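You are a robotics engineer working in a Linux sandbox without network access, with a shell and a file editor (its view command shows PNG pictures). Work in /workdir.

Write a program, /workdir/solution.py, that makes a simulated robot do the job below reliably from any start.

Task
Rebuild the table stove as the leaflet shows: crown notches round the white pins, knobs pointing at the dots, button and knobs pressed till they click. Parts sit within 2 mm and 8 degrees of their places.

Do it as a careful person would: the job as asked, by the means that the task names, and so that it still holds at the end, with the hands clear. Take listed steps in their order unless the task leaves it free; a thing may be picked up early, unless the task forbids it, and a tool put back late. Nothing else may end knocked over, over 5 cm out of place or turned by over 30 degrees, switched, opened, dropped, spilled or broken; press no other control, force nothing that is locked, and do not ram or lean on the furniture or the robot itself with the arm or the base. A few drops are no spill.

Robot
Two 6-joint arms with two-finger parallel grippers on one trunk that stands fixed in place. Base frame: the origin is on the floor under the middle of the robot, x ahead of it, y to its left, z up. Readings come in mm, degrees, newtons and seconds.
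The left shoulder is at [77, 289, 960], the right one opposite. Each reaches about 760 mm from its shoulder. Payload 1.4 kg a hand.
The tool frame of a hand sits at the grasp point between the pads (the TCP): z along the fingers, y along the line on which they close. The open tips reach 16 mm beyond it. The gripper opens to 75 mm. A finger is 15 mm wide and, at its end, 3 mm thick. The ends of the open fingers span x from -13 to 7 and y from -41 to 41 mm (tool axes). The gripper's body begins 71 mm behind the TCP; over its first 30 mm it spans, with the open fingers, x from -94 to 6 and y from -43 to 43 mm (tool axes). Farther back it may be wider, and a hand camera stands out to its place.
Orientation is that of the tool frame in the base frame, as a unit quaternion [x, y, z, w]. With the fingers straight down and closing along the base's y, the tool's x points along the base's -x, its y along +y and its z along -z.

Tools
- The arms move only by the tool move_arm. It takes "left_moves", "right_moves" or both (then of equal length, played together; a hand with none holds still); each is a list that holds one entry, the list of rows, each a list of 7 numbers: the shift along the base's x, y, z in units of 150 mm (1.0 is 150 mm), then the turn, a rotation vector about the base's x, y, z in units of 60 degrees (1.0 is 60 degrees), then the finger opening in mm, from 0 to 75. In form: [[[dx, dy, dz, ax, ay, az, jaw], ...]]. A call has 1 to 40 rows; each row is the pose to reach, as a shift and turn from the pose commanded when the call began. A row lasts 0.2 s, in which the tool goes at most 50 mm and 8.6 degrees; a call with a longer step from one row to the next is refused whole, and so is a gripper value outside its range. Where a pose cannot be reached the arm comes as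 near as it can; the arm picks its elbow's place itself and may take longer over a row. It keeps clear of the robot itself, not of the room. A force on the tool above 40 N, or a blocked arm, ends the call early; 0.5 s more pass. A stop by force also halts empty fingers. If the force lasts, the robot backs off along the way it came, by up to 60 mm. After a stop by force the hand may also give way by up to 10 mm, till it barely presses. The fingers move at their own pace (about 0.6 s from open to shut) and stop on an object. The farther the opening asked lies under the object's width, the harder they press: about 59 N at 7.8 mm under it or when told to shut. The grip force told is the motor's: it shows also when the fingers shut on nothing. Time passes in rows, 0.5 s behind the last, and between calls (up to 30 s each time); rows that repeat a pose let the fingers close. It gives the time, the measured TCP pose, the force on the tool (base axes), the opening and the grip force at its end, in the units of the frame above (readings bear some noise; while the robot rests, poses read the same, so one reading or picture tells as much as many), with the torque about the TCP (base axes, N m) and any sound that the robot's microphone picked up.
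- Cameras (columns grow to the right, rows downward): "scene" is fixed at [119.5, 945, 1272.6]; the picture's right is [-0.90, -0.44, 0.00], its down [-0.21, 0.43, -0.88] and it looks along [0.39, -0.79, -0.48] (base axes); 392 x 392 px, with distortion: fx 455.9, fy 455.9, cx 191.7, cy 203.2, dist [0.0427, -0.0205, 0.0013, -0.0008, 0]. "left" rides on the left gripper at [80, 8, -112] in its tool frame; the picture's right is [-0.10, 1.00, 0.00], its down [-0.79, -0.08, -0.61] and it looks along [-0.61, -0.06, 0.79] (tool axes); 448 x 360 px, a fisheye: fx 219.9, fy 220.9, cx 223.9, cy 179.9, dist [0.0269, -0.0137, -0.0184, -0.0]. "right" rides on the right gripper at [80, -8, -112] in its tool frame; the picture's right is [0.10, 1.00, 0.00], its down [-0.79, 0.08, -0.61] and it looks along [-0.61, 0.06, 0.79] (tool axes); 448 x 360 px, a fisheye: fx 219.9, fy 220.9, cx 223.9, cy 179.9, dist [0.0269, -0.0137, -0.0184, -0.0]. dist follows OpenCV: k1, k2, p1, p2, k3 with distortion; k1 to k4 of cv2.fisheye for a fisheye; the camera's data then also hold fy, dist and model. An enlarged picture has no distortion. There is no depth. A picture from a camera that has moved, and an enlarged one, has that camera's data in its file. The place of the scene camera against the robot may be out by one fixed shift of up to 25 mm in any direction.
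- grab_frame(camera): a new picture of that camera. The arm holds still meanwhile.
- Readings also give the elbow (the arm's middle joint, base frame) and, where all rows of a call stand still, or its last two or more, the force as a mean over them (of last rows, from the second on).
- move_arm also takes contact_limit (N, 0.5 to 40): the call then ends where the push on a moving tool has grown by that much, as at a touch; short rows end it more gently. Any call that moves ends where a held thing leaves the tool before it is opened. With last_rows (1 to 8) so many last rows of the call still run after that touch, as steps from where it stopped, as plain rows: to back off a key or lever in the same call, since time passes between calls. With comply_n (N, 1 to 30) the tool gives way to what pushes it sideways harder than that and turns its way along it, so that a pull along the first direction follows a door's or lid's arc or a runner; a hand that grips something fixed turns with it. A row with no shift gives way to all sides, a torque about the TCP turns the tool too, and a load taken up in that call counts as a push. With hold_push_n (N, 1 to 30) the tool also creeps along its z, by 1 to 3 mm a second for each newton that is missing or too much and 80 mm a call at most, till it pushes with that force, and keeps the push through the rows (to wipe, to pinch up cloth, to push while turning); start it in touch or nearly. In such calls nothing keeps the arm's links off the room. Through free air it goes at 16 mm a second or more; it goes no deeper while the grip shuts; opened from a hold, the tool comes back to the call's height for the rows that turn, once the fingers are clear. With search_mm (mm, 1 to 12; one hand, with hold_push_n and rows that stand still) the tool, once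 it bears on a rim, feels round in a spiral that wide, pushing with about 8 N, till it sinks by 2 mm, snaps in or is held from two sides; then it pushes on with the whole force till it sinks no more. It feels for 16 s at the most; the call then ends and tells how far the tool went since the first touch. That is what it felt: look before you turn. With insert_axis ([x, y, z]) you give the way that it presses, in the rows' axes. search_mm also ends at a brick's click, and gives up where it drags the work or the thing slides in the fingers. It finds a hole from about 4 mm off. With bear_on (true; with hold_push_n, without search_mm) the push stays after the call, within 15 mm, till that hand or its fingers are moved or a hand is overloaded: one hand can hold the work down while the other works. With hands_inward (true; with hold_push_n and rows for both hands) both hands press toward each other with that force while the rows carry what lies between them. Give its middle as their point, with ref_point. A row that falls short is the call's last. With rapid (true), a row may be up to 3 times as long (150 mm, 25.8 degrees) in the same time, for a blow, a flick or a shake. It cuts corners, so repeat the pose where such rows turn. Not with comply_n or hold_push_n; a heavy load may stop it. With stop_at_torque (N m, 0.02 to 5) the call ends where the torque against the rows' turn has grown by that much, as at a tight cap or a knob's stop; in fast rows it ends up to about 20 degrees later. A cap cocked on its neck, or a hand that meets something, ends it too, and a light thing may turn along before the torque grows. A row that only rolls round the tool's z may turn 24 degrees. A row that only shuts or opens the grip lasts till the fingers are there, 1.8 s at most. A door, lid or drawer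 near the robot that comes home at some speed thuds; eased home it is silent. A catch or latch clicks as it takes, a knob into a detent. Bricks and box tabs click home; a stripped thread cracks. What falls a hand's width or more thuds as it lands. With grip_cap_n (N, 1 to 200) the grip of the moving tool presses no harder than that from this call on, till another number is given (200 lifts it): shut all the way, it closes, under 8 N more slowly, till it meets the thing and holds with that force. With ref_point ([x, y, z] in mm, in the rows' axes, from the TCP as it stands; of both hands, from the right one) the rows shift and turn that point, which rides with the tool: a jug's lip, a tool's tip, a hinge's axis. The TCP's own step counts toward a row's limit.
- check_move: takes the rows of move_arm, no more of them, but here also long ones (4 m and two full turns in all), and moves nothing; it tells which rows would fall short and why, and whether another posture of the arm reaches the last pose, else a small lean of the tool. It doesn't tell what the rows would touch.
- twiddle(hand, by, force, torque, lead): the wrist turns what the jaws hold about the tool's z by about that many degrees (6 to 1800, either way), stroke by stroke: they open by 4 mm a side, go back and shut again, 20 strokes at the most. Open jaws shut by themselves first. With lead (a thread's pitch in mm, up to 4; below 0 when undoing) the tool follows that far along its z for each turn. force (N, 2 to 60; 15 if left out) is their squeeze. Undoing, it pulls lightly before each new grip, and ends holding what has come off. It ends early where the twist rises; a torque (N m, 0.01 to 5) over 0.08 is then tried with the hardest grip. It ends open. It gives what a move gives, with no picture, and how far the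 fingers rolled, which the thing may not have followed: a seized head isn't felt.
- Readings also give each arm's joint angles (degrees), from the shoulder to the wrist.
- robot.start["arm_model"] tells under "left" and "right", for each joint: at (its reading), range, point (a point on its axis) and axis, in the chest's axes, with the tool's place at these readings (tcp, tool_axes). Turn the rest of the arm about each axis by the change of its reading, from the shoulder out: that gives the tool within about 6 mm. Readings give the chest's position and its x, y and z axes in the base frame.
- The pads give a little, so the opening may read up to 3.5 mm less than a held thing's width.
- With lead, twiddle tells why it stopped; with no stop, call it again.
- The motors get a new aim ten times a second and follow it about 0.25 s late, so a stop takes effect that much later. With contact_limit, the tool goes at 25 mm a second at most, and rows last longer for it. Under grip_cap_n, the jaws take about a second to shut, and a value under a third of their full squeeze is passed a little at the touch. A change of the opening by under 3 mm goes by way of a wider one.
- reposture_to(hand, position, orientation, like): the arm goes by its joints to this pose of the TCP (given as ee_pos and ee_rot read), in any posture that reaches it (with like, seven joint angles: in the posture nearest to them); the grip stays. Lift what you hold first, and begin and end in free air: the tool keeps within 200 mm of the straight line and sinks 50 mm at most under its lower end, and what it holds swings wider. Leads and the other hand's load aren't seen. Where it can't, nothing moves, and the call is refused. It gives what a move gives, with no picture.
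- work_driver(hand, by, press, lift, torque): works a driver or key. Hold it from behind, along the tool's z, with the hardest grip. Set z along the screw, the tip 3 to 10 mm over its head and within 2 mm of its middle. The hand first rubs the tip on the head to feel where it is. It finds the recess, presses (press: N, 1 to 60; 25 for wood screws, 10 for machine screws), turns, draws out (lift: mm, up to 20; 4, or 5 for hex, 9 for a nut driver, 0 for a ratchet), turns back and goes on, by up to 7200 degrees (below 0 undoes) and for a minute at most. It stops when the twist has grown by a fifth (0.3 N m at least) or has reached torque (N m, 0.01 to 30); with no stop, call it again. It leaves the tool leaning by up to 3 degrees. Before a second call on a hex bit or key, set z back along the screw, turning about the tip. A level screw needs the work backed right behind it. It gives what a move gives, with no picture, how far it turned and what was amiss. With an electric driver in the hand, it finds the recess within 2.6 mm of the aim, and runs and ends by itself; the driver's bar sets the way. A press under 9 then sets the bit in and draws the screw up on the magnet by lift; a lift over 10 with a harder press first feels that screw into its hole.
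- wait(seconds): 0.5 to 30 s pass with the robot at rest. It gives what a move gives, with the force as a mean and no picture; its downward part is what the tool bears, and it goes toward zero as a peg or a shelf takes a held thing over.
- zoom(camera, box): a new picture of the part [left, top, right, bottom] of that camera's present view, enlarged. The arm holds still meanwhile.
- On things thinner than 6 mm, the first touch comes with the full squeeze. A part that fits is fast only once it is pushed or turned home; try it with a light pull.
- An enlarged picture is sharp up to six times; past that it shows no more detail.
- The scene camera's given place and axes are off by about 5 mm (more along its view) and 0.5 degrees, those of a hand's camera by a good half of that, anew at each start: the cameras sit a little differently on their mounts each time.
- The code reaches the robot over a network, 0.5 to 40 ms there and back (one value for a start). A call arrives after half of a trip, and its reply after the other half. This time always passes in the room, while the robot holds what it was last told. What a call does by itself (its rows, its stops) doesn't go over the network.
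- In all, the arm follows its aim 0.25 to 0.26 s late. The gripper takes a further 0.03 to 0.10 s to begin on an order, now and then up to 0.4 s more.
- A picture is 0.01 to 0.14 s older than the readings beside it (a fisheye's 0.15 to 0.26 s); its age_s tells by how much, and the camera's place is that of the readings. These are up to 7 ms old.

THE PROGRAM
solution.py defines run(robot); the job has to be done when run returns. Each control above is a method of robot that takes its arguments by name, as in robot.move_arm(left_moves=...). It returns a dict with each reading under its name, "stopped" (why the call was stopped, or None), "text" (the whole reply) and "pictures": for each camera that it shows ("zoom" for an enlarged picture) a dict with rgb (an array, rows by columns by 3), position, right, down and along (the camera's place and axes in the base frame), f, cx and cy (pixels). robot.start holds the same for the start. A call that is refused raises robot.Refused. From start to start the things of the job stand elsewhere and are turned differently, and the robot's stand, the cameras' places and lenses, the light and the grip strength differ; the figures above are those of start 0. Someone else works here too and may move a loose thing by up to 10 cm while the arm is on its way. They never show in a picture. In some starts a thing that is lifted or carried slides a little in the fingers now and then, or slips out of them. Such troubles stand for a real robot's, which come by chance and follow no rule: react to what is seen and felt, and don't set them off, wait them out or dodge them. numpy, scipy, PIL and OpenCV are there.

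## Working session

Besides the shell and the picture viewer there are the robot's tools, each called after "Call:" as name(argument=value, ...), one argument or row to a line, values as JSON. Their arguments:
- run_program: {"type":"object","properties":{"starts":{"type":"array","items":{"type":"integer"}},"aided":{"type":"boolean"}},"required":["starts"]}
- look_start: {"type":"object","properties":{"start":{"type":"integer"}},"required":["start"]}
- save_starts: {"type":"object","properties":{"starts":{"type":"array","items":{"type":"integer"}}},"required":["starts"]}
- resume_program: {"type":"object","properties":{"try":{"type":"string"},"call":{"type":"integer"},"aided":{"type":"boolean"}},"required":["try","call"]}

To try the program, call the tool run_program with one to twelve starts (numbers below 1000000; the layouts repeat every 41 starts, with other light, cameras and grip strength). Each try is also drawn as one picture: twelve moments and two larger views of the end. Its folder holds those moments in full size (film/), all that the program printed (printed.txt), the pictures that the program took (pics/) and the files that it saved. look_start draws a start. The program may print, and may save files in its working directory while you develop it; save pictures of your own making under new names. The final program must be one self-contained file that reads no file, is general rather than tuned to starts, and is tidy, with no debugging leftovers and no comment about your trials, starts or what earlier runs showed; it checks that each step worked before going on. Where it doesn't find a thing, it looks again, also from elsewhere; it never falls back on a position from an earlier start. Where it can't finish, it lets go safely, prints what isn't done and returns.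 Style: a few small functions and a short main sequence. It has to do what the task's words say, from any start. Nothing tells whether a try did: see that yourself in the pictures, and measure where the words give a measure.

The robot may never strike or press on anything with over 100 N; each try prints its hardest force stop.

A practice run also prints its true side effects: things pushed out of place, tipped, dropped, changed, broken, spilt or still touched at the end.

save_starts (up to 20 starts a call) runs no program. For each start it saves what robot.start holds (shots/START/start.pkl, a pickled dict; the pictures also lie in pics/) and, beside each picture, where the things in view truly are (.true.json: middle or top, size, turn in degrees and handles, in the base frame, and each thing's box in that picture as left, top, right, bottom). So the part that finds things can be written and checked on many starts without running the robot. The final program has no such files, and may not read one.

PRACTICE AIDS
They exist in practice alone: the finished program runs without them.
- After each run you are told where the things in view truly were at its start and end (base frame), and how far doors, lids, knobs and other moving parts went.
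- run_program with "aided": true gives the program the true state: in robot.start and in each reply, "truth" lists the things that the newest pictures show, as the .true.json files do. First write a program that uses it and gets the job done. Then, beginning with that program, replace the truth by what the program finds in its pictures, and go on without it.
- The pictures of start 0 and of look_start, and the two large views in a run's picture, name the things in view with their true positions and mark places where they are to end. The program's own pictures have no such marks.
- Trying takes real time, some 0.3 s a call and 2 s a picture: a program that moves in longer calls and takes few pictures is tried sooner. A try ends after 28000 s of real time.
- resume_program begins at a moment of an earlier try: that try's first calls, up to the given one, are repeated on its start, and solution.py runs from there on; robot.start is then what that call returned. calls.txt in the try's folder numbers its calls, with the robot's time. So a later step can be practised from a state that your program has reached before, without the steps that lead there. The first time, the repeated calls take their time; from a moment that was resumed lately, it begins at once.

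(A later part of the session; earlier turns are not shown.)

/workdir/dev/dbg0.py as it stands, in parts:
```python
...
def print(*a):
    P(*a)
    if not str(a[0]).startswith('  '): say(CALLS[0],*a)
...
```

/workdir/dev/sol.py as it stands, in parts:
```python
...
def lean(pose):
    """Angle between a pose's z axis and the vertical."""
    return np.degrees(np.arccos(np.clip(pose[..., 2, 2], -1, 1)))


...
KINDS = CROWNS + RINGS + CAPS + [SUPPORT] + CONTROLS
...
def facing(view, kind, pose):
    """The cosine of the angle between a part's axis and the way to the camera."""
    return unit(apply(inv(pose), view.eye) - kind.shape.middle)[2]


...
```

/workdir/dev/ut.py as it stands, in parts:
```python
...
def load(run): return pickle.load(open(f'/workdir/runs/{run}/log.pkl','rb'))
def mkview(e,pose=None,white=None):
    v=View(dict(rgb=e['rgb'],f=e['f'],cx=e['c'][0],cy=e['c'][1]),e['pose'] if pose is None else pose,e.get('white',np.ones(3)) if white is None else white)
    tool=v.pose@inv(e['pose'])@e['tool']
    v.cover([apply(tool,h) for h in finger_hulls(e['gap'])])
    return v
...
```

```bash
cd /workdir; cat dev/t77.py; cat dev/t72.py; cat dev/ut.py; cat dev/build.sh
```

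```text
from ut import *
import glob
K={k.name:k for k in KINDS}
ims=[];lab=[];data=[]
for d in sorted(glob.glob('/workdir/runs/0[23]*_start*')):
    try: L=pickle.load(open(d+'/log.pkl','rb'))
    except Exception: continue
    for i,e in enumerate(L):
        if e.get('kind')!='look' or 'spot' not in e: continue
        F=[f for f in e['fits'] if f[0] in('knob','button')]
        inv_=[f for f in F if lean(f[1])>140]
        if not inv_: continue
        up=[f for f in F if lean(f[1])<40]
        data.append((d.split('/')[-1],i,e,max(inv_,key=lambda f:f[2]),max(up,key=lambda f:f[2]) if up else None))
pickle.dump(data,open('/tmp/ctl.pkl','wb')); print(len(data))
# regression of identify and of the stove search against the logs
from ut import *
import os
from multiprocessing import Pool
exec(open('dbg0.py').read().split("def restore")[1].split("@wrap")[0].join(["def restore",""]))
K={k.name:k for k in KINDS}
def merit(c): return (c[1].score - 0.4) * c[1].count ** 0.5 * (0.8 if lean(c[1].pose) > 50 else 1)
def job(run):
    L=load(run); out=[]; n=0; b=None
    for i,e in enumerate(L):
        if e['kind']!='look': continue
        if 'spot' in e:
            b=restore(None,e['state']); r=identify(b,mkview(e),e['spot'],[K[k] for k in e['kinds']]); n+=1
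            if not r and not e['fits']: continue
            if not r: out.append(f'{run} {i} LOST {e["fits"][-1][0]} {e["fits"][-1][2]:.2f}'); continue
            k,f=max(r,key=merit); mid=apply(f.pose,k.shape.middle)
            same=[g for g in e['fits'] if g[0]==k.name and norm(apply(g[1],k.shape.middle)-mid)<5 and abs(lean(g[1])-lean(f.pose))<6]
            if not same or f.score<max(g[2] for g in e['fits'])-.12: out.append(f'{run} {i} {k.name} {f.score:.2f} {mid.round()} {lean(f.pose):.0f} was '+' ; '.join(f'{g[0]} {g[2]:.2f} {apply(g[1],K[g[0]].shape.middle).round()} {lean(g[1]):.0f}' for g in e['fits'][-2:]))
        elif 'built' in e and i%5==0:
            v=mkview(e); v.cover(hulls_of(K[e['part'][0]],e['part'][1])); sh=Assembly([(STOVE_SHAPES[e['large']],np.eye(4))]+[(K[n_].shape,p) for n_,p in e['built']],e['seat'][:3,3],220)
            true=e['fits'][-1][1]; g=search(v,sh,(shift(7,-6,0)@true)[None],12)[0]
            if apart(g,true)[0]>2: out.append(f'{run} {i} stove off {apart(g,true)[0]:.1f}')
    return n,out
runs=sorted(os.path.basename(r) for p in sys.argv[1:] for r in glob.glob(f'/workdir/runs/{p}_start*'))
with Pool(2) as p: R=p.map(job,runs,1)
print(sum(r[0] for r in R)); print('\n'.join(sum([r[1] for r in R],[])[:50]))
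from sol import *
import pickle,sys,time,glob
from mont import mont
np.set_printoptions(precision=2, suppress=True, linewidth=170)
def load(run): return pickle.load(open(f'/workdir/runs/{run}/log.pkl','rb'))
def mkview(e,pose=None,white=None):
    v=View(dict(rgb=e['rgb'],f=e['f'],cx=e['c'][0],cy=e['c'][1]),e['pose'] if pose is None else pose,e.get('white',np.ones(3)) if white is None else white)
    tool=v.pose@inv(e['pose'])@e['tool']
    v.cover([apply(tool,h) for h in finger_hulls(e['gap'])])
    return v
def draw(v,shape,pose,scale=2,col=(255,0,255),im=None):
    if im is None: im=cv2.resize(v.rgb[...,::-1],None,fx=scale,fy=scale,interpolation=cv2.INTER_CUBIC)
    px=v.project(apply(pose,shape.edges(apply(inv(pose),v.eye))[:,:3]))
    for u in px[v.shows(px)]:
        u=np.round((u+.5)*scale-.5).astype(int); im[u[1]-(scale>1.5):u[1]+1+(scale>1.5),u[0]-(scale>1.5):u[0]+1+(scale>1.5)]=col
        if scale<=1.5: pass
    return im
def crop(im,v,pts,scale,size=600):
    px=(v.project(pts)+.5)*scale; c=(px.min(0)+px.max(0))/2; h=max((px.max(0)-px.min(0)).max()/2*1.1,20)
    return cv2.resize(cv2.getRectSubPix(im,(int(2*h),int(2*h)),tuple(np.round(c).tolist())),(size,size),interpolation=cv2.INTER_NEAREST if 2*h<size else cv2.INTER_AREA)
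#!/bin/bash
# usage: build.sh [extra files appended]; makes dev/sol.py (library) and solution.py
cd /workdir; cat src/s*.py > dev/sol.py; cat src/s*.py "$@" > solution.py
```

```bash
cd /workdir; cat src/s4_things.py; cat src/s5_view.py
```

```text
# ---------------------------------------------------------------- the things of the job

TABLE, BOARD, STOVE_TOP = 740.0, 748.0, 802.0
BURNER_Y, SOCKET, STEM_X = 88.0, 45.0, -115.0
SOCKETS = np.array([(x * SOCKET, side * BURNER_Y + y * SOCKET, 3.5) for side in (1, -1) for x in (1, -1) for y in (1, -1)])
SOFT = None


def peg(radius, height, chamfer):
    return [(0, 0), (radius, 0), (radius, height - chamfer, SOFT), (radius - chamfer, height, SOFT), (0, height)]


def stove_shape(large_side):
    """The bare stove. Its frame lies on the top between the burners, with x toward the white pins."""
    bodies = [(x, y, [(0, 0), (7.3, 0), (7.3, 5.1, SOFT), (0, 5.1)]) for x, y, _ in SOCKETS]
    for side, radius, bore, pin in ((large_side, 21, 11.25, 25.1), (-large_side, 15.95, 8.3, 20.1)):
        y = side * BURNER_Y
        base = [(0, 0), (radius, 0), (radius, 13.1), (radius - 0.5, 13.6), (bore + 1.2, 13.6), (bore, 12.4),
                (bore, 1, SOFT), (0, 1)]
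        bodies += [(0, y, [(0, -1), (46.95, 0), (0, 0)]), (0, y, base), (pin, y, peg(1.8, 25, 1)),
                   (STEM_X, y, peg(2.9, 10.6, 1.2)), (-90.45, y, [(0, -1), (2.8, 0.1), (0, 0.1)])]
    border = np.array([(x, y, way) for x, way in ((-147.95, 180), (92.25, 0)) for y in range(-168, 169, 4)]
                      + [(x, y, way) for y, way in ((-180, -90), (180, 90)) for x in range(-136, 82, 4)])
    edge = [(-9, -8.2), (-0.8, -8.2, SOFT), (0, -7.4, SOFT), (0, -4, SOFT), (-1.2, -1.2, SOFT), (-4, 0, SOFT), (-9, 0)]
    return Shape(bodies + [(STEM_X, 0, peg(2.9, 10.6, 1.2))], plate=(border[:, :2], border[:, 2], edge))


def crown_shape(rim, spigot, hub, hole):
    profile = [(hole, 0), (spigot - 1.2, 0), (spigot, 1.2, SOFT), (spigot, 12, SOFT), (rim - 1, 12), (rim, 13), (rim, 20),
               (rim - 1, 21), (hub, 21, SOFT), (hub, 24.5), (hub - 1, 25.5), (hole, 25.5)]
    notch = [(rim - 1.2, 3, 21.05), (rim - 8, 3, 21.05), (rim - 8, -3, 21.05), (rim - 1.2, -3, 21.05)]
    return Shape([(0, 0, profile)], [notch], notch=3.3)


def ring_shape(rim, hole):
    return Shape([(0, 0, [(hole + 0.8, 0, SOFT), (rim - 0.5, 0, SOFT), (rim, 0.45), (rim, 10.55), (rim - 0.5, 11.05), (hole + 0.8, 11.05),
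                          (hole, 10.25), (hole, 0.8)])])


def cap_shape(rim, spigot):
    dome = [(0.7 * rim, 11, SOFT), (0.35 * rim, 11.8, SOFT), (0, 12)]
    return Shape([(0, 0, [(0, 0), (spigot - 1, 0), (spigot, 1), (spigot, 5.5, SOFT), (rim, 5.5), (rim, 10)] + dome)])


def support_shape():
    legs = [(2.75, [(x, y, 0), (x, y, 49.2), (0.47 * x, 0.47 * y, 50)]) for x in (SOCKET, -SOCKET) for y in (SOCKET, -SOCKET)]
    return Shape(wires=legs + [(2.8, [(63.65 * cos(a), 63.65 * sin(a), 19.9) for a in range(0, 361, 15)])])


def knob_shape():
    pointer = [(1, 1.2, 21.5), (13, 1.2, 21.5), (13, -1.2, 21.5), (1, -1.2, 21.5), (1, 1.2, 21.5)]
    profile = [(0, 10), (3.3, 10, SOFT), (3.3, 1.1, SOFT), (4.4, 0), (16.95, 0), (16.95, 4), (14.95, 6.1), (14, 18, SOFT),
               (12.45, 21), (0, 21)]
    return Shape([(0, 0, profile)], [pointer])


def button_shape():
    groove = [(9.02 * cos(a), 9.02 * sin(a), 12.2) for a in range(0, 361, 15)]
    profile = [(0, 10), (3.3, 10, SOFT), (3.3, 0), (8.57, 0, SOFT), (8.97, 0.4, SOFT), (8.97, 14.9, SOFT), (7, 17.05), (0, 17.05)]
    return Shape([(0, 0, profile)], [groove])


@dataclass(eq=False)
class Kind:
    name: str
    shape: Shape
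    colour: str
    width: float    # between the fingers
    waist: float    # height at which it is gripped
    turns: int      # in how many headings it fits its seat; 0 for any
    rests: tuple    # the leans at which it can lie
    count: int = 1
    pinch: tuple = (3, 0, 12)   # the point of the tool that goes to the waist

    @property
    def spin_leeway(self):
        """How far a fit may turn the part about its axis. A notch or pointer is too small to be found that way."""
        return 6 if self.turns > 1 else 0.03


CROWNS = [Kind("large crown", crown_shape(28.95, 11, 14.95, 7.95), "grey", 58, 15, 1, (0, 180)),
          Kind("small crown", crown_shape(23.95, 8, 9.95, 4.95), "grey", 48, 15, 1, (0, 180))]
RINGS = [Kind("large flame ring", ring_shape(21.45, 15.45), "brass", 42, 7.2, 0, (0, 90)),
         Kind("small flame ring", ring_shape(16.47, 10.46), "brass", 32, 7.2, 0, (0, 90))]
CAPS = [Kind("large cap", cap_shape(26.05, 14.9), "black", 52, 7.2, 0, (0, 180)),
        Kind("small cap", cap_shape(21, 9.9), "black", 42, 7.2, 0, (0, 180))]
SUPPORT = Kind("pan support", support_shape(), "black", 5.6, 45, 4, (0,), 2, (0, 0, 0))
KNOB = Kind("knob", knob_shape(), "black", 28, 12, 1, (0, 90, 180), 2)
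BUTTON = Kind("button", button_shape(), "red", 18, 10, 0, (0, 90, 180))
CONTROLS = [KNOB, BUTTON]
KINDS = CROWNS + RINGS + CAPS + [SUPPORT] + CONTROLS


def finger_hulls(gap):
    """Corner points, in the tool frame, of convex pieces that enclose the fingers and the gripper's body."""
    levels = [(16.5, -1.5, 3.2), (-14, -16, 9), (-45, -42, 22), (-66, -75, 28)]
    rings = {side: [[(x, side * (gap / 2 + y), z) for x in (7.5, back) for y in (0, thick)] for z, back, thick in levels]
             for side in (1, -1)}
    body = [(x, y, z) for x in (8, -94) for y in (-65, 65) for z in (-64, -110)]
    return [np.array(a + b) for ring in rings.values() for a, b in zip(ring, ring[1:])] + [np.array(body)]


def hand_points(gap):
    """Points on the hand's outside, in the tool frame, too close for a wire to pass. The first fourteen are the fingertips."""
    levels = [(16, 3), (9, 2), (2, 2)] + [(z, 3 - z // 20 if z % 12 == 2 else 1) for z in range(-2, -59, -4)]
    finger = [(x, 1.5 + 0.26 * (16 - z) * min((16 - z) / 30, 1), z)
              for z, count in levels for x in np.linspace(-1 - 0.93 * (16 - z), 7, count)]
    fingers = [(x, side * (gap / 2 + y), z) for x, y, z in finger for side in (1, -1)]
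    body = [(x, y, -71 if x > -100 else -62) for x in (-103, *range(-74, 7, 20)) for y in range(-50, 51, 20)]
    wrist = [(-44 + x, y, z) for z in (-120, -180, -240) for x, y in ((40, 0), (0, 42), (0, -42), (-60, 0))]
    camera = [(x, y, z) for x, z in ((89, -104), (70, -119), (104, -124)) for y in (-20, 0, 20)] + [(35, 0, -122)]
    return np.array(fingers + body + wrist + camera, float)


EYE = (80, 0, -112)
HAND_BALLS = np.array([(-43, 0, -73, 82), (89, 0, -118, 29), (-10, 36, -17, 32), (-10, -36, -17, 32)])   # middle, radius


def block(x0, x1, y0, y1, top):
    return np.array([(x0, y0, top), (x1, y0, top), (x1, y1, top), (x0, y1, top)], float)


ROBOT_BASE = [block(0, 165, -420, 420, 850), block(0, 120, 245, 355, 1020), block(0, 120, -355, -245, 1020)]


def surroundings(x, y, doubt=0, parts=()):
    """What stands round a stove whose box is at x, y: the robot's base, the leaflet that leans back, and the walls.

    parts: (x, y, radius) of loose things. The leaflet's place is known only roughly, but it ends short of them.
    """
    beside = [(at - y, radius + 18) for ahead, at, radius in parts if ahead + radius + 18 > x + 145]
    right = max([-258 - doubt] + [at + room for at, room in beside if at < -200])
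    left = min([198 + doubt] + [at - room for at, room in beside if at > 150])
    leaflet = [block(x + 145 + 0.55 * z, x + 420, y + right, y + left, TABLE + z + 14) for z in range(0, 266, 14)]
    return ROBOT_BASE + leaflet + [block(0, 960, -800, y - 730 + doubt / 2, 2000), block(x + 420, 960, -800, 800, 2000)]


class Terrain:
    """A height map, in cells of 2 mm, of all that the hand has to keep off.

    Each obstacle is a set of points, whose hull and top count. They stand on the ground, a height or a map of heights.
    """
    SIZE = (480, 800)

    def __init__(self, obstacles, ground=TABLE):
        heights = np.zeros(self.SIZE, np.float32)
        for points in sorted(obstacles, key=lambda points: points[:, 2].max()):
            cv2.fillConvexPoly(heights, cv2.convexHull(self.cells(points)[:, ::-1].copy()), float(points[:, 2].max()))
        self.heights = np.maximum(heights, ground).astype(np.float32)
        self.widened = {margin: cv2.dilate(self.heights, disc(margin + 1)) for margin in (2, 6, 16)}

    @classmethod
    def cells(cls, points):
        return np.clip(np.round((points[..., :2] + [0, 800]) / 2), 0, np.array(cls.SIZE) - 1).astype(np.int32)

    @classmethod
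    def places(cls, height):
        return np.stack(np.broadcast_arrays(*(2.0 * np.indices(cls.SIZE) - [[[0]], [[800]]]), height), -1)

    def depth(self, points, margin):
        """How deep points lie in the obstacles, these being widened by a margin of 2, 6 or 16 mm."""
        i, j = np.moveaxis(self.cells(points), -1, 0)
        return self.widened[margin][i, j] - points[..., 2]


def disc(diameter):
    return cv2.getStructuringElement(cv2.MORPH_ELLIPSE, (int(diameter) | 1,) * 2)
# ---------------------------------------------------------------- fitting shapes to pictures


class View:
    """An enlarged picture, the place of the camera that took it, and the colour in which that camera shows white."""

    def __init__(self, picture, pose, white):
        self.rgb, self.pose, self.eye = np.asarray(picture["rgb"]), pose, pose[:3, 3]
        self.focal, self.centre = picture["f"], np.array([picture["cx"], picture["cy"]])
        self.tones = cv2.GaussianBlur(self.rgb.astype(np.float32), (0, 0), 0.7)
        self.colours = self.tones / np.float32(white)
        self.clear = np.pad(np.ones(np.array(self.rgb.shape[:2]) - 6, np.uint8), 3)

    def project(self, points):
        local = apply(inv(self.pose), points)
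        return self.centre + self.focal * local[..., :2] / np.maximum(local[..., 2:], 1.0)

    def rays(self, pixels):
        flat = (np.asarray(pixels, float) - self.centre) / self.focal
        return unit(np.concatenate([flat, np.ones_like(flat[..., :1])], -1) @ self.pose[:3, :3].T)

    def onto(self, pixels, height):
        """Where the rays through these pixels meet a level plane."""
        rays = self.rays(pixels)
        return self.eye + rays * (height - self.eye[2]) / np.minimum(rays[..., 2:], -1e-3)

    def slid(self, point, pixels):
        """The shift by which a point moves so many pixels: a level one, unless the view is too flat for that."""
        pixel, way = self.project(point) + pixels, point - self.eye
        return (self.onto(pixel, point[2]) if unit(way)[2] < -0.4 else self.eye + norm(way) * self.rays(pixel)) - point

    def scale(self, point):
        """Pixels per mm at a point."""
        return self.focal / max(apply(inv(self.pose), point)[2], 40.0)

    def silhouette(self, hulls):
        """The pixels in which these convex pieces appear."""
        mask = np.zeros_like(self.clear)
        for hull in hulls:
            cv2.fillConvexPoly(mask, cv2.convexHull(np.clip(self.project(hull), -9000, 9000).astype(np.int32)), 1)
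        return mask

    def cover(self, hulls):
        """Leaves what lies behind these convex pieces out of later fits."""
        self.clear &= 1 - cv2.dilate(self.silhouette(hulls), disc(5))

    def shows(self, pixels):
        u, v = np.clip(np.round(pixels), 0, np.array(self.clear.shape[::-1]) - 1).astype(int).T
        return self.clear[v, u].T > 0

    @cached_property
    def ridges(self):
        """For eight directions, how much each pixel stands out of the picture's noise as an edge across that direction."""
        sharp = self.tones - cv2.GaussianBlur(self.tones, (0, 0), 3)
        dx, dy = (cv2.Sobel(sharp, -1, *order) / (8 * np.sqrt(self.tones + 8)) for order in ((1, 0), (0, 1)))
        xx, xy, yy = (cv2.GaussianBlur((a * b).sum(2), (0, 0), 1) for a, b in ((dx, dx), (dx, dy), (dy, dy)))
        strength, way = np.hypot(xx - yy, 2 * xy) ** 0.5, np.arctan2(2 * xy, xx - yy)
        strength = np.minimum(strength / max(0.3, 8 * np.median(strength)), 1)
        return np.float32([strength * np.exp(2.5 * (np.cos(way - k * np.pi / 4) - 1)) for k in range(8)])

    def trace(self, pose, edges):
        """Pixels of a thing's edge points, and the unit normals of the edges there."""
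        pixels = self.project(apply(pose, edges[:, :3]))
        along = unit(self.project(apply(pose, edges[:, :3] + 0.1 * edges[:, 3:6])) - pixels)
        return pixels, along[:, ::-1] * [1, -1]

    def steps(self, pixels, normals, offsets, lighter=0):
        """How sharply the colour changes across each edge, at these offsets from it, and toward its lighter side."""
        pitch = offsets[1] - offsets[0]
        across = pixels[:, None] + np.r_[offsets[0] - pitch, offsets, offsets[-1] + pitch][:, None] * normals[:, None]
        along = (normals[:, ::-1] * [1, -1])[:, None]
        tones = sum(cv2.remap(self.tones, (across + k * along).astype(np.float32), None, cv2.INTER_LINEAR,
                              borderMode=cv2.BORDER_REPLICATE) for k in (-1.5, 0, 1.5)) / 3
        changes = (tones[:, 2:] - tones[:, :-2]) / np.sqrt(tones.mean(1, keepdims=True) + 8)
        return norm(changes, axis=2) / (4 * pitch) * (lighter * changes.sum(2) >= 0)

    def nearest_edges(self, pixels, normals, reach, lighter):
        """Offset to the likeliest edge within reach pixels of each point, and how much that edge counts."""
        pitch = max(0.5, reach / 10)
        offsets = np.arange(-np.ceil(reach / pitch) - 1, np.ceil(reach / pitch) + 2) * pitch
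        steps = self.steps(pixels, normals, offsets, lighter)
        before, peak, after = steps[:, :-2], steps[:, 1:-1], steps[:, 2:]
        merit = ((peak >= before) & (peak > after)) * np.minimum(peak, 0.6) * np.exp(-1.4 * (offsets[1:-1] / reach) ** 2)
        best = np.arange(len(pixels)), merit.argmax(1)
        fine = 0.5 * (before - after)[best] / np.minimum((before - 2 * peak + after)[best], -1e-6)
        weight = np.clip((peak[best] - 0.07) / 0.3, 0, 1) * (merit[best] > 0) * self.shows(pixels)
        return offsets[1:-1][best[1]] + pitch * np.clip(fine, -0.5, 0.5), weight


def tint(colours, name):
    """How well each pixel has the named colour, from 0 to 1."""
    r, g, b = np.moveaxis(colours + 4, -1, 0)
    margins = {"red": [r / g / 2.2], "brass": [0.36 * g / b, r / g / 0.9, 2 * g / r],
               "black": [62 / np.maximum(r, g), (r + 5) / g / 0.85, (b + 7) / r / 0.72],
               "grey": [g / 36, r / g / 0.86, b / r / 0.68]}[name]
    return np.clip(4 * np.min(margins, 0) - 3.5, 0, 1)


@dataclass
class Fit:
    pose: np.ndarray
    score: float            # share of the visible edges that the picture bears out
    seen: float             # share of the edges that is in view
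    count: int              # number of edge points in view
    certainty: np.ndarray   # inverse covariance of a twist in the thing's own frame


def closest(*fits):
    return max(fits, key=lambda fit: fit.score)


def refine(view, shape, pose, reaches, leeway, expected=None):
    """Draws a shape's edges onto the picture's, in rounds of shrinking reach (pixels).

    leeway: how far (six numbers, as a twist) the pose may well lie from the expected one.
    """
    expected = pose if expected is None else expected
    prior = np.diag(1 / np.square(leeway, dtype=float))
    for k, reach in enumerate(reaches):
        if k % 3 == 0:
            edges = shape.edges(apply(inv(pose), view.eye))
            points = edges[:, :3]
        pixels, normals = view.trace(pose, edges)
        offsets, weights = view.nearest_edges(pixels, normals, reach, edges[:, 6:])
        slopes = np.stack([((view.project(apply(pose, points + 0.01 * axis)) - pixels) * normals).sum(1) / 0.01
                           for axis in np.eye(3)], 1)
        slopes = np.c_[np.radians(np.cross(points, slopes)), slopes]
        pull, twist, spread = prior @ to_twist(inv(expected) @ pose), np.zeros(6), 0.3 * reach
        for _ in range(5):
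            trust = weights / (spread ** 2 + (offsets - slopes @ twist) ** 2) / 4
            certainty = slopes.T @ (trust[:, None] * slopes) + prior
            twist = np.linalg.solve(certainty, slopes.T @ (trust * offsets) - pull)
        pose = pose @ from_twist(twist)
    shown = view.shows(pixels)
    score = (weights * np.exp(-0.5 * ((offsets - slopes @ twist) / 0.6) ** 2)).sum() / max(shown.sum(), 30)
    return Fit(pose, score, shown.mean(), shown.sum(), certainty)


def search(view, shape, poses, play):
    """Slides each pose, by up to play mm, to where its edges meet the picture's best. Best pose first."""
    middles = apply(poses, shape.middle)
    grain = max(1.0, view.scale(middles[0]) * shape.radius / 13)
    reach = int(play * view.scale(middles[0]) / grain) + 1
    layers = [view.clear] + [cv2.dilate(layer * view.clear, np.ones((int(grain) | 1,) * 2)) for layer in view.ridges]
    clear, *steps = (cv2.resize(layer, None, fx=1 / grain, fy=1 / grain, interpolation=cv2.INTER_AREA) for layer in layers)
    unseen = 1.5 * (np.mean(steps, 0) * clear).sum() / (clear.sum() + 1)
    steps = np.pad([cv2.GaussianBlur(np.float32(np.where(clear, layer, unseen)), (0, 0), 0.6) for layer in steps],
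                   [(0, 0)] + [(2 * reach + 1,) * 2] * 2, constant_values=unseen)
    windows = np.lib.stride_tricks.sliding_window_view(steps, (2 * reach + 1,) * 2, (1, 2))
    found = []
    for pose, middle in zip(poses, middles):
        edges = shape.edges(apply(inv(pose), view.eye))
        pixels, normals = view.trace(pose, edges[::len(edges) // 120 + 1])
        u, v = np.clip(np.round((pixels + 0.5) / grain + 0.5) + reach, 0, np.array(windows.shape[2:0:-1]) - 1).astype(int).T
        merits = windows[np.round(angle(*normals.T[::-1]) / 22.5).astype(int) % 8, v, u].mean(0)
        offset = grain * (np.array(np.unravel_index(merits.argmax(), merits.shape))[::-1] - reach)
        found.append((merits.max(), shift(*view.slid(middle, offset)) @ pose))
    return [pose for _, pose in sorted(found, key=lambda entry: -entry[0])]


def close_in(view, shape, pose, leeway, expected=None):
    """Refines a pose that is right to within about a tenth of the thing's radius."""
    first = max(3.0, view.scale(pose[:3, 3]) * shape.radius / 9)
    return refine(view, shape, pose, np.r_[np.geomspace(first, 2, 7), 2, 2], leeway, expected)


def spun(view, shape, pose):
    """The pose, turned about its axis to where the picture shows the shape's marks; and how clearly it does."""
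    poses = pose @ turn("z", np.arange(0, 360, 2.0))
    marks = np.concatenate([apply(poses, shape.marks[:, :3]), shape.marks[:, 3:] @ np.swapaxes(poses[:, :3, :3], 1, 2)], 2)
    pixels, normals = view.trace(np.eye(4), marks.reshape(-1, 6))
    grain = max(0.5, 0.25 * view.scale(pose[:3, 3]))
    shown = view.shows(pixels) & ~shape.hidden(apply(inv(pose), marks[..., :3].reshape(-1, 3)), apply(inv(pose), view.eye))
    steps = np.minimum(view.steps(pixels, normals, grain * np.arange(-2, 3)).max(1), 0.9) * shown
    merits = steps.reshape(len(poses), -1).mean(1)
    return poses[merits.argmax()], merits.max() - np.roll(merits, -merits.argmax())[12:-12].max()
```

```bash
cd /workdir/dev; cat > t78.py <<'E'
from ut import *
K={k.name:k for k in KINDS}
D=pickle.load(open('/tmp/ctl.pkl','rb'))
ims=[]
for n,(run,i,e,inv_,up) in enumerate(D):
    v=mkview(e); k=K[inv_[0]]
    print(n,run,i,inv_[0],'inv %.2f'%inv_[2],'up %.2f'%up[2] if up else None,'facing %.2f'%facing(v,k,inv_[1]), 'lean %.0f'%lean(inv_[1]))
E
python t78.py | head -90; cat mont.py
```

```text
0 023_start10 78 button inv 0.69 None facing -0.95 lean 180
1 023_start10 224 button inv 0.77 None facing -0.98 lean 179
2 023_start5 58 knob inv 0.69 None facing -0.87 lean 180
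3 027_start42 37 button inv 0.51 None facing -0.70 lean 149
4 027_start42 44 knob inv 0.65 up 0.84 facing -0.99 lean 180
5 027_start42 146 button inv 0.54 up 0.78 facing -0.97 lean 180
6 027_start43 37 button inv 0.66 up 0.74 facing -0.99 lean 180
7 027_start44 42 button inv 0.63 up 0.82 facing -0.99 lean 180
8 027_start46 34 button inv 0.62 up 0.65 facing -0.97 lean 180
9 027_start47 34 button inv 0.60 up 0.66 facing -0.96 lean 179
10 027_start50 35 button inv 0.62 up 0.71 facing -0.94 lean 180
11 027_start51 39 button inv 0.58 up 0.70 facing -0.96 lean 180
12 027_start53 36 button inv 0.66 up 0.85 facing -0.98 lean 180
13 027_start53 43 knob inv 0.60 up 0.82 facing -0.98 lean 180
14 027_start57 35 button inv 0.62 up 0.77 facing -0.98 lean 180
15 027_start59 34 button inv 0.76 up 0.76 facing -1.00 lean 180
16 027_start67 33 button inv 0.60 up 0.64 facing -0.92 lean 180
17 027_start67 172 button inv 0.56 up 0.63 facing -0.85 lean 180
18 027_start67 191 button inv 0.57 up 0.70 facing -0.88 lean 180
19 027_start68 34 button inv 0.73 up 0.71 facing -0.99 lean 179
20 028_start109 34 button inv 0.78 up 0.80 facing -1.00 lean 168
21 028_start45 39 button inv 0.54 up 0.68 facing -0.90 lean 180
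22 028_start45 43 knob inv 0.54 up 0.78 facing -0.98 lean 180
23 028_start46 34 button inv 0.62 up 0.67 facing -0.97 lean 180
24 028_start46 41 knob inv 0.80 up 0.78 facing -1.00 lean 180
25 028_start49 39 button inv 0.61 up 0.73 facing -0.97 lean 179
26 028_start52 36 button inv 0.79 up 0.76 facing -1.00 lean 180
27 028_start55 35 button inv 0.55 up 0.65 facing -0.95 lean 180
28 028_start58 36 button inv 0.65 up 0.64 facing -1.00 lean 164
29 028_start63 38 button inv 0.62 up 0.58 facing -0.94 lean 180
30 028_start63 39 button inv 0.59 up 0.61 facing -0.85 lean 180
31 028_start67 35 button inv 0.57 up 0.64 facing -0.88 lean 180
32 028_start71 33 button inv 0.53 up 0.66 facing -0.86 lean 180
33 028_start82 36 button inv 0.57 up 0.63 facing -0.95 lean 180
34 028_start87 33 button inv 0.66 up 0.71 facing -0.98 lean 180
35 029_start103 36 button inv 0.63 up 0.64 facing -0.97 lean 180
36 029_start112 31 button inv 0.60 up 0.68 facing -0.86 lean 180
37 029_start128 36 button inv 0.51 up 0.80 facing -0.96 lean 180
38 029_start128 43 knob inv 0.63 up 0.86 facing -0.98 lean 180
39 029_start135 42 button inv 0.67 up 0.82 facing -0.98 lean 180
40 029_start140 37 button inv 0.64 up 0.65 facing -0.97 lean 179
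41 029_start150 35 button inv 0.62 up 0.69 facing -0.97 lean 180
42 029_start169 34 button inv 0.64 up 0.75 facing -0.96 lean 180
43 029_start169 38 knob inv 0.51 up 0.86 facing -1.00 lean 160
44 029_start169 39 knob inv 0.63 up 0.87 facing -0.98 lean 180
45 029_start46 35 button inv 0.64 up 0.66 facing -0.97 lean 180
46 029_start5 34 button inv 0.59 up 0.70 facing -0.97 lean 179
47 029_start68 35 button inv 0.63 up 0.61 facing -0.97 lean 180
48 029_start83 158 button inv 0.64 up 0.67 facing -0.96 lean 179
49 029_start99 41 button inv 0.62 up 0.68 facing -0.97 lean 179
50 029_start99 225 button inv 0.62 up 0.74 facing -0.97 lean 179
51 030_start112 32 button inv 0.59 up 0.63 facing -0.87 lean 180
52 030_start112 171 knob inv 0.77 None facing -0.98 lean 161
53 030_start135 35 button inv 0.81 up 0.72 facing -1.00 lean 170
54 030_start150 34 button inv 0.63 up 0.68 facing -0.97 lean 180
55 030_start24 29 button inv 0.58 up 0.68 facing -0.99 lean 169
56 030_start59 35 button inv 0.73 up 0.74 facing -1.00 lean 179
57 030_start59 36 knob inv 0.52 up 0.79 facing -0.97 lean 180
58 030_start83 154 knob inv 0.56 up 0.73 facing -0.96 lean 180
59 030_start83 178 knob inv 0.67 up 0.68 facing -0.99 lean 179
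60 030_start83 202 button inv 0.66 up 0.66 facing -0.96 lean 179
61 031_start166 33 button inv 0.74 up 0.65 facing -0.99 lean 179
62 031_start166 170 button inv 0.77 up 0.64 facing -1.00 lean 180
63 031_start166 173 button inv 0.71 up 0.61 facing -0.99 lean 179
64 031_start166 176 button inv 0.72 up 0.63 facing -0.99 lean 179
65 031_start166 186 button inv 0.55 up 0.76 facing -0.99 lean 180
66 031_start170 32 button inv 0.57 up 0.72 facing -0.79 lean 180
67 031_start171 33 button inv 0.60 up 0.66 facing -0.97 lean 180
68 031_start171 41 knob inv 0.64 up 0.72 facing -0.97 lean 153
69 031_start173 35 button inv 0.73 up 0.72 facing -1.00 lean 159
70 031_start174 36 button inv 0.53 up 0.57 facing -0.92 lean 180
71 031_start174 37 button inv 0.54 up 0.57 facing -0.87 lean 180
72 031_start174 169 button inv 0.57 up 0.62 facing -0.93 lean 180
73 031_start177 36 button inv 0.63 up 0.71 facing -0.97 lean 179
74 031_start177 233 knob inv 0.51 up 0.86 facing -1.00 lean 156
75 031_start180 34 button inv 0.61 up 0.77 facing -0.98 lean 180
76 031_start182 31 button inv 0.80 up 0.79 facing -1.00 lean 180
77 031_start182 36 knob inv 0.48 up 0.69 facing -1.00 lean 163
78 031_start183 33 button inv 0.50 up 0.60 facing -0.91 lean 180
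79 031_start184 35 button inv 0.60 up 0.62 facing -0.95 lean 179
80 031_start187 41 button inv 0.59 up 0.72 facing -0.97 lean 179
import cv2,numpy as np,sys,glob
def mont(ims,out,cols=3,scale=1.0,labels=None):
    ims=[cv2.resize(i,None,fx=scale,fy=scale,interpolation=cv2.INTER_CUBIC if scale>1 else cv2.INTER_AREA) if scale!=1 else i.copy() for i in ims]
    H=max(i.shape[0] for i in ims);W=max(i.shape[1] for i in ims)
    rows=(len(ims)+cols-1)//cols
    m=np.zeros((rows*H,cols*W,3),np.uint8)
    for k,i in enumerate(ims):
        if labels: cv2.putText(i,labels[k],(4,14),cv2.FONT_HERSHEY_SIMPLEX,0.45,(0,255,255),1)
        m[k//cols*H:k//cols*H+i.shape[0],k%cols*W:k%cols*W+i.shape[1]]=i
    cv2.imwrite(out,m)
if __name__=='__main__':
    cols=int(sys.argv[1]); sc=float(sys.argv[2]); fs=sys.argv[3:]
    mont([cv2.imread(f) for f in fs],'/workdir/v/m.png',cols,sc,[f.split('/')[-1][:-4] for f in fs])
```

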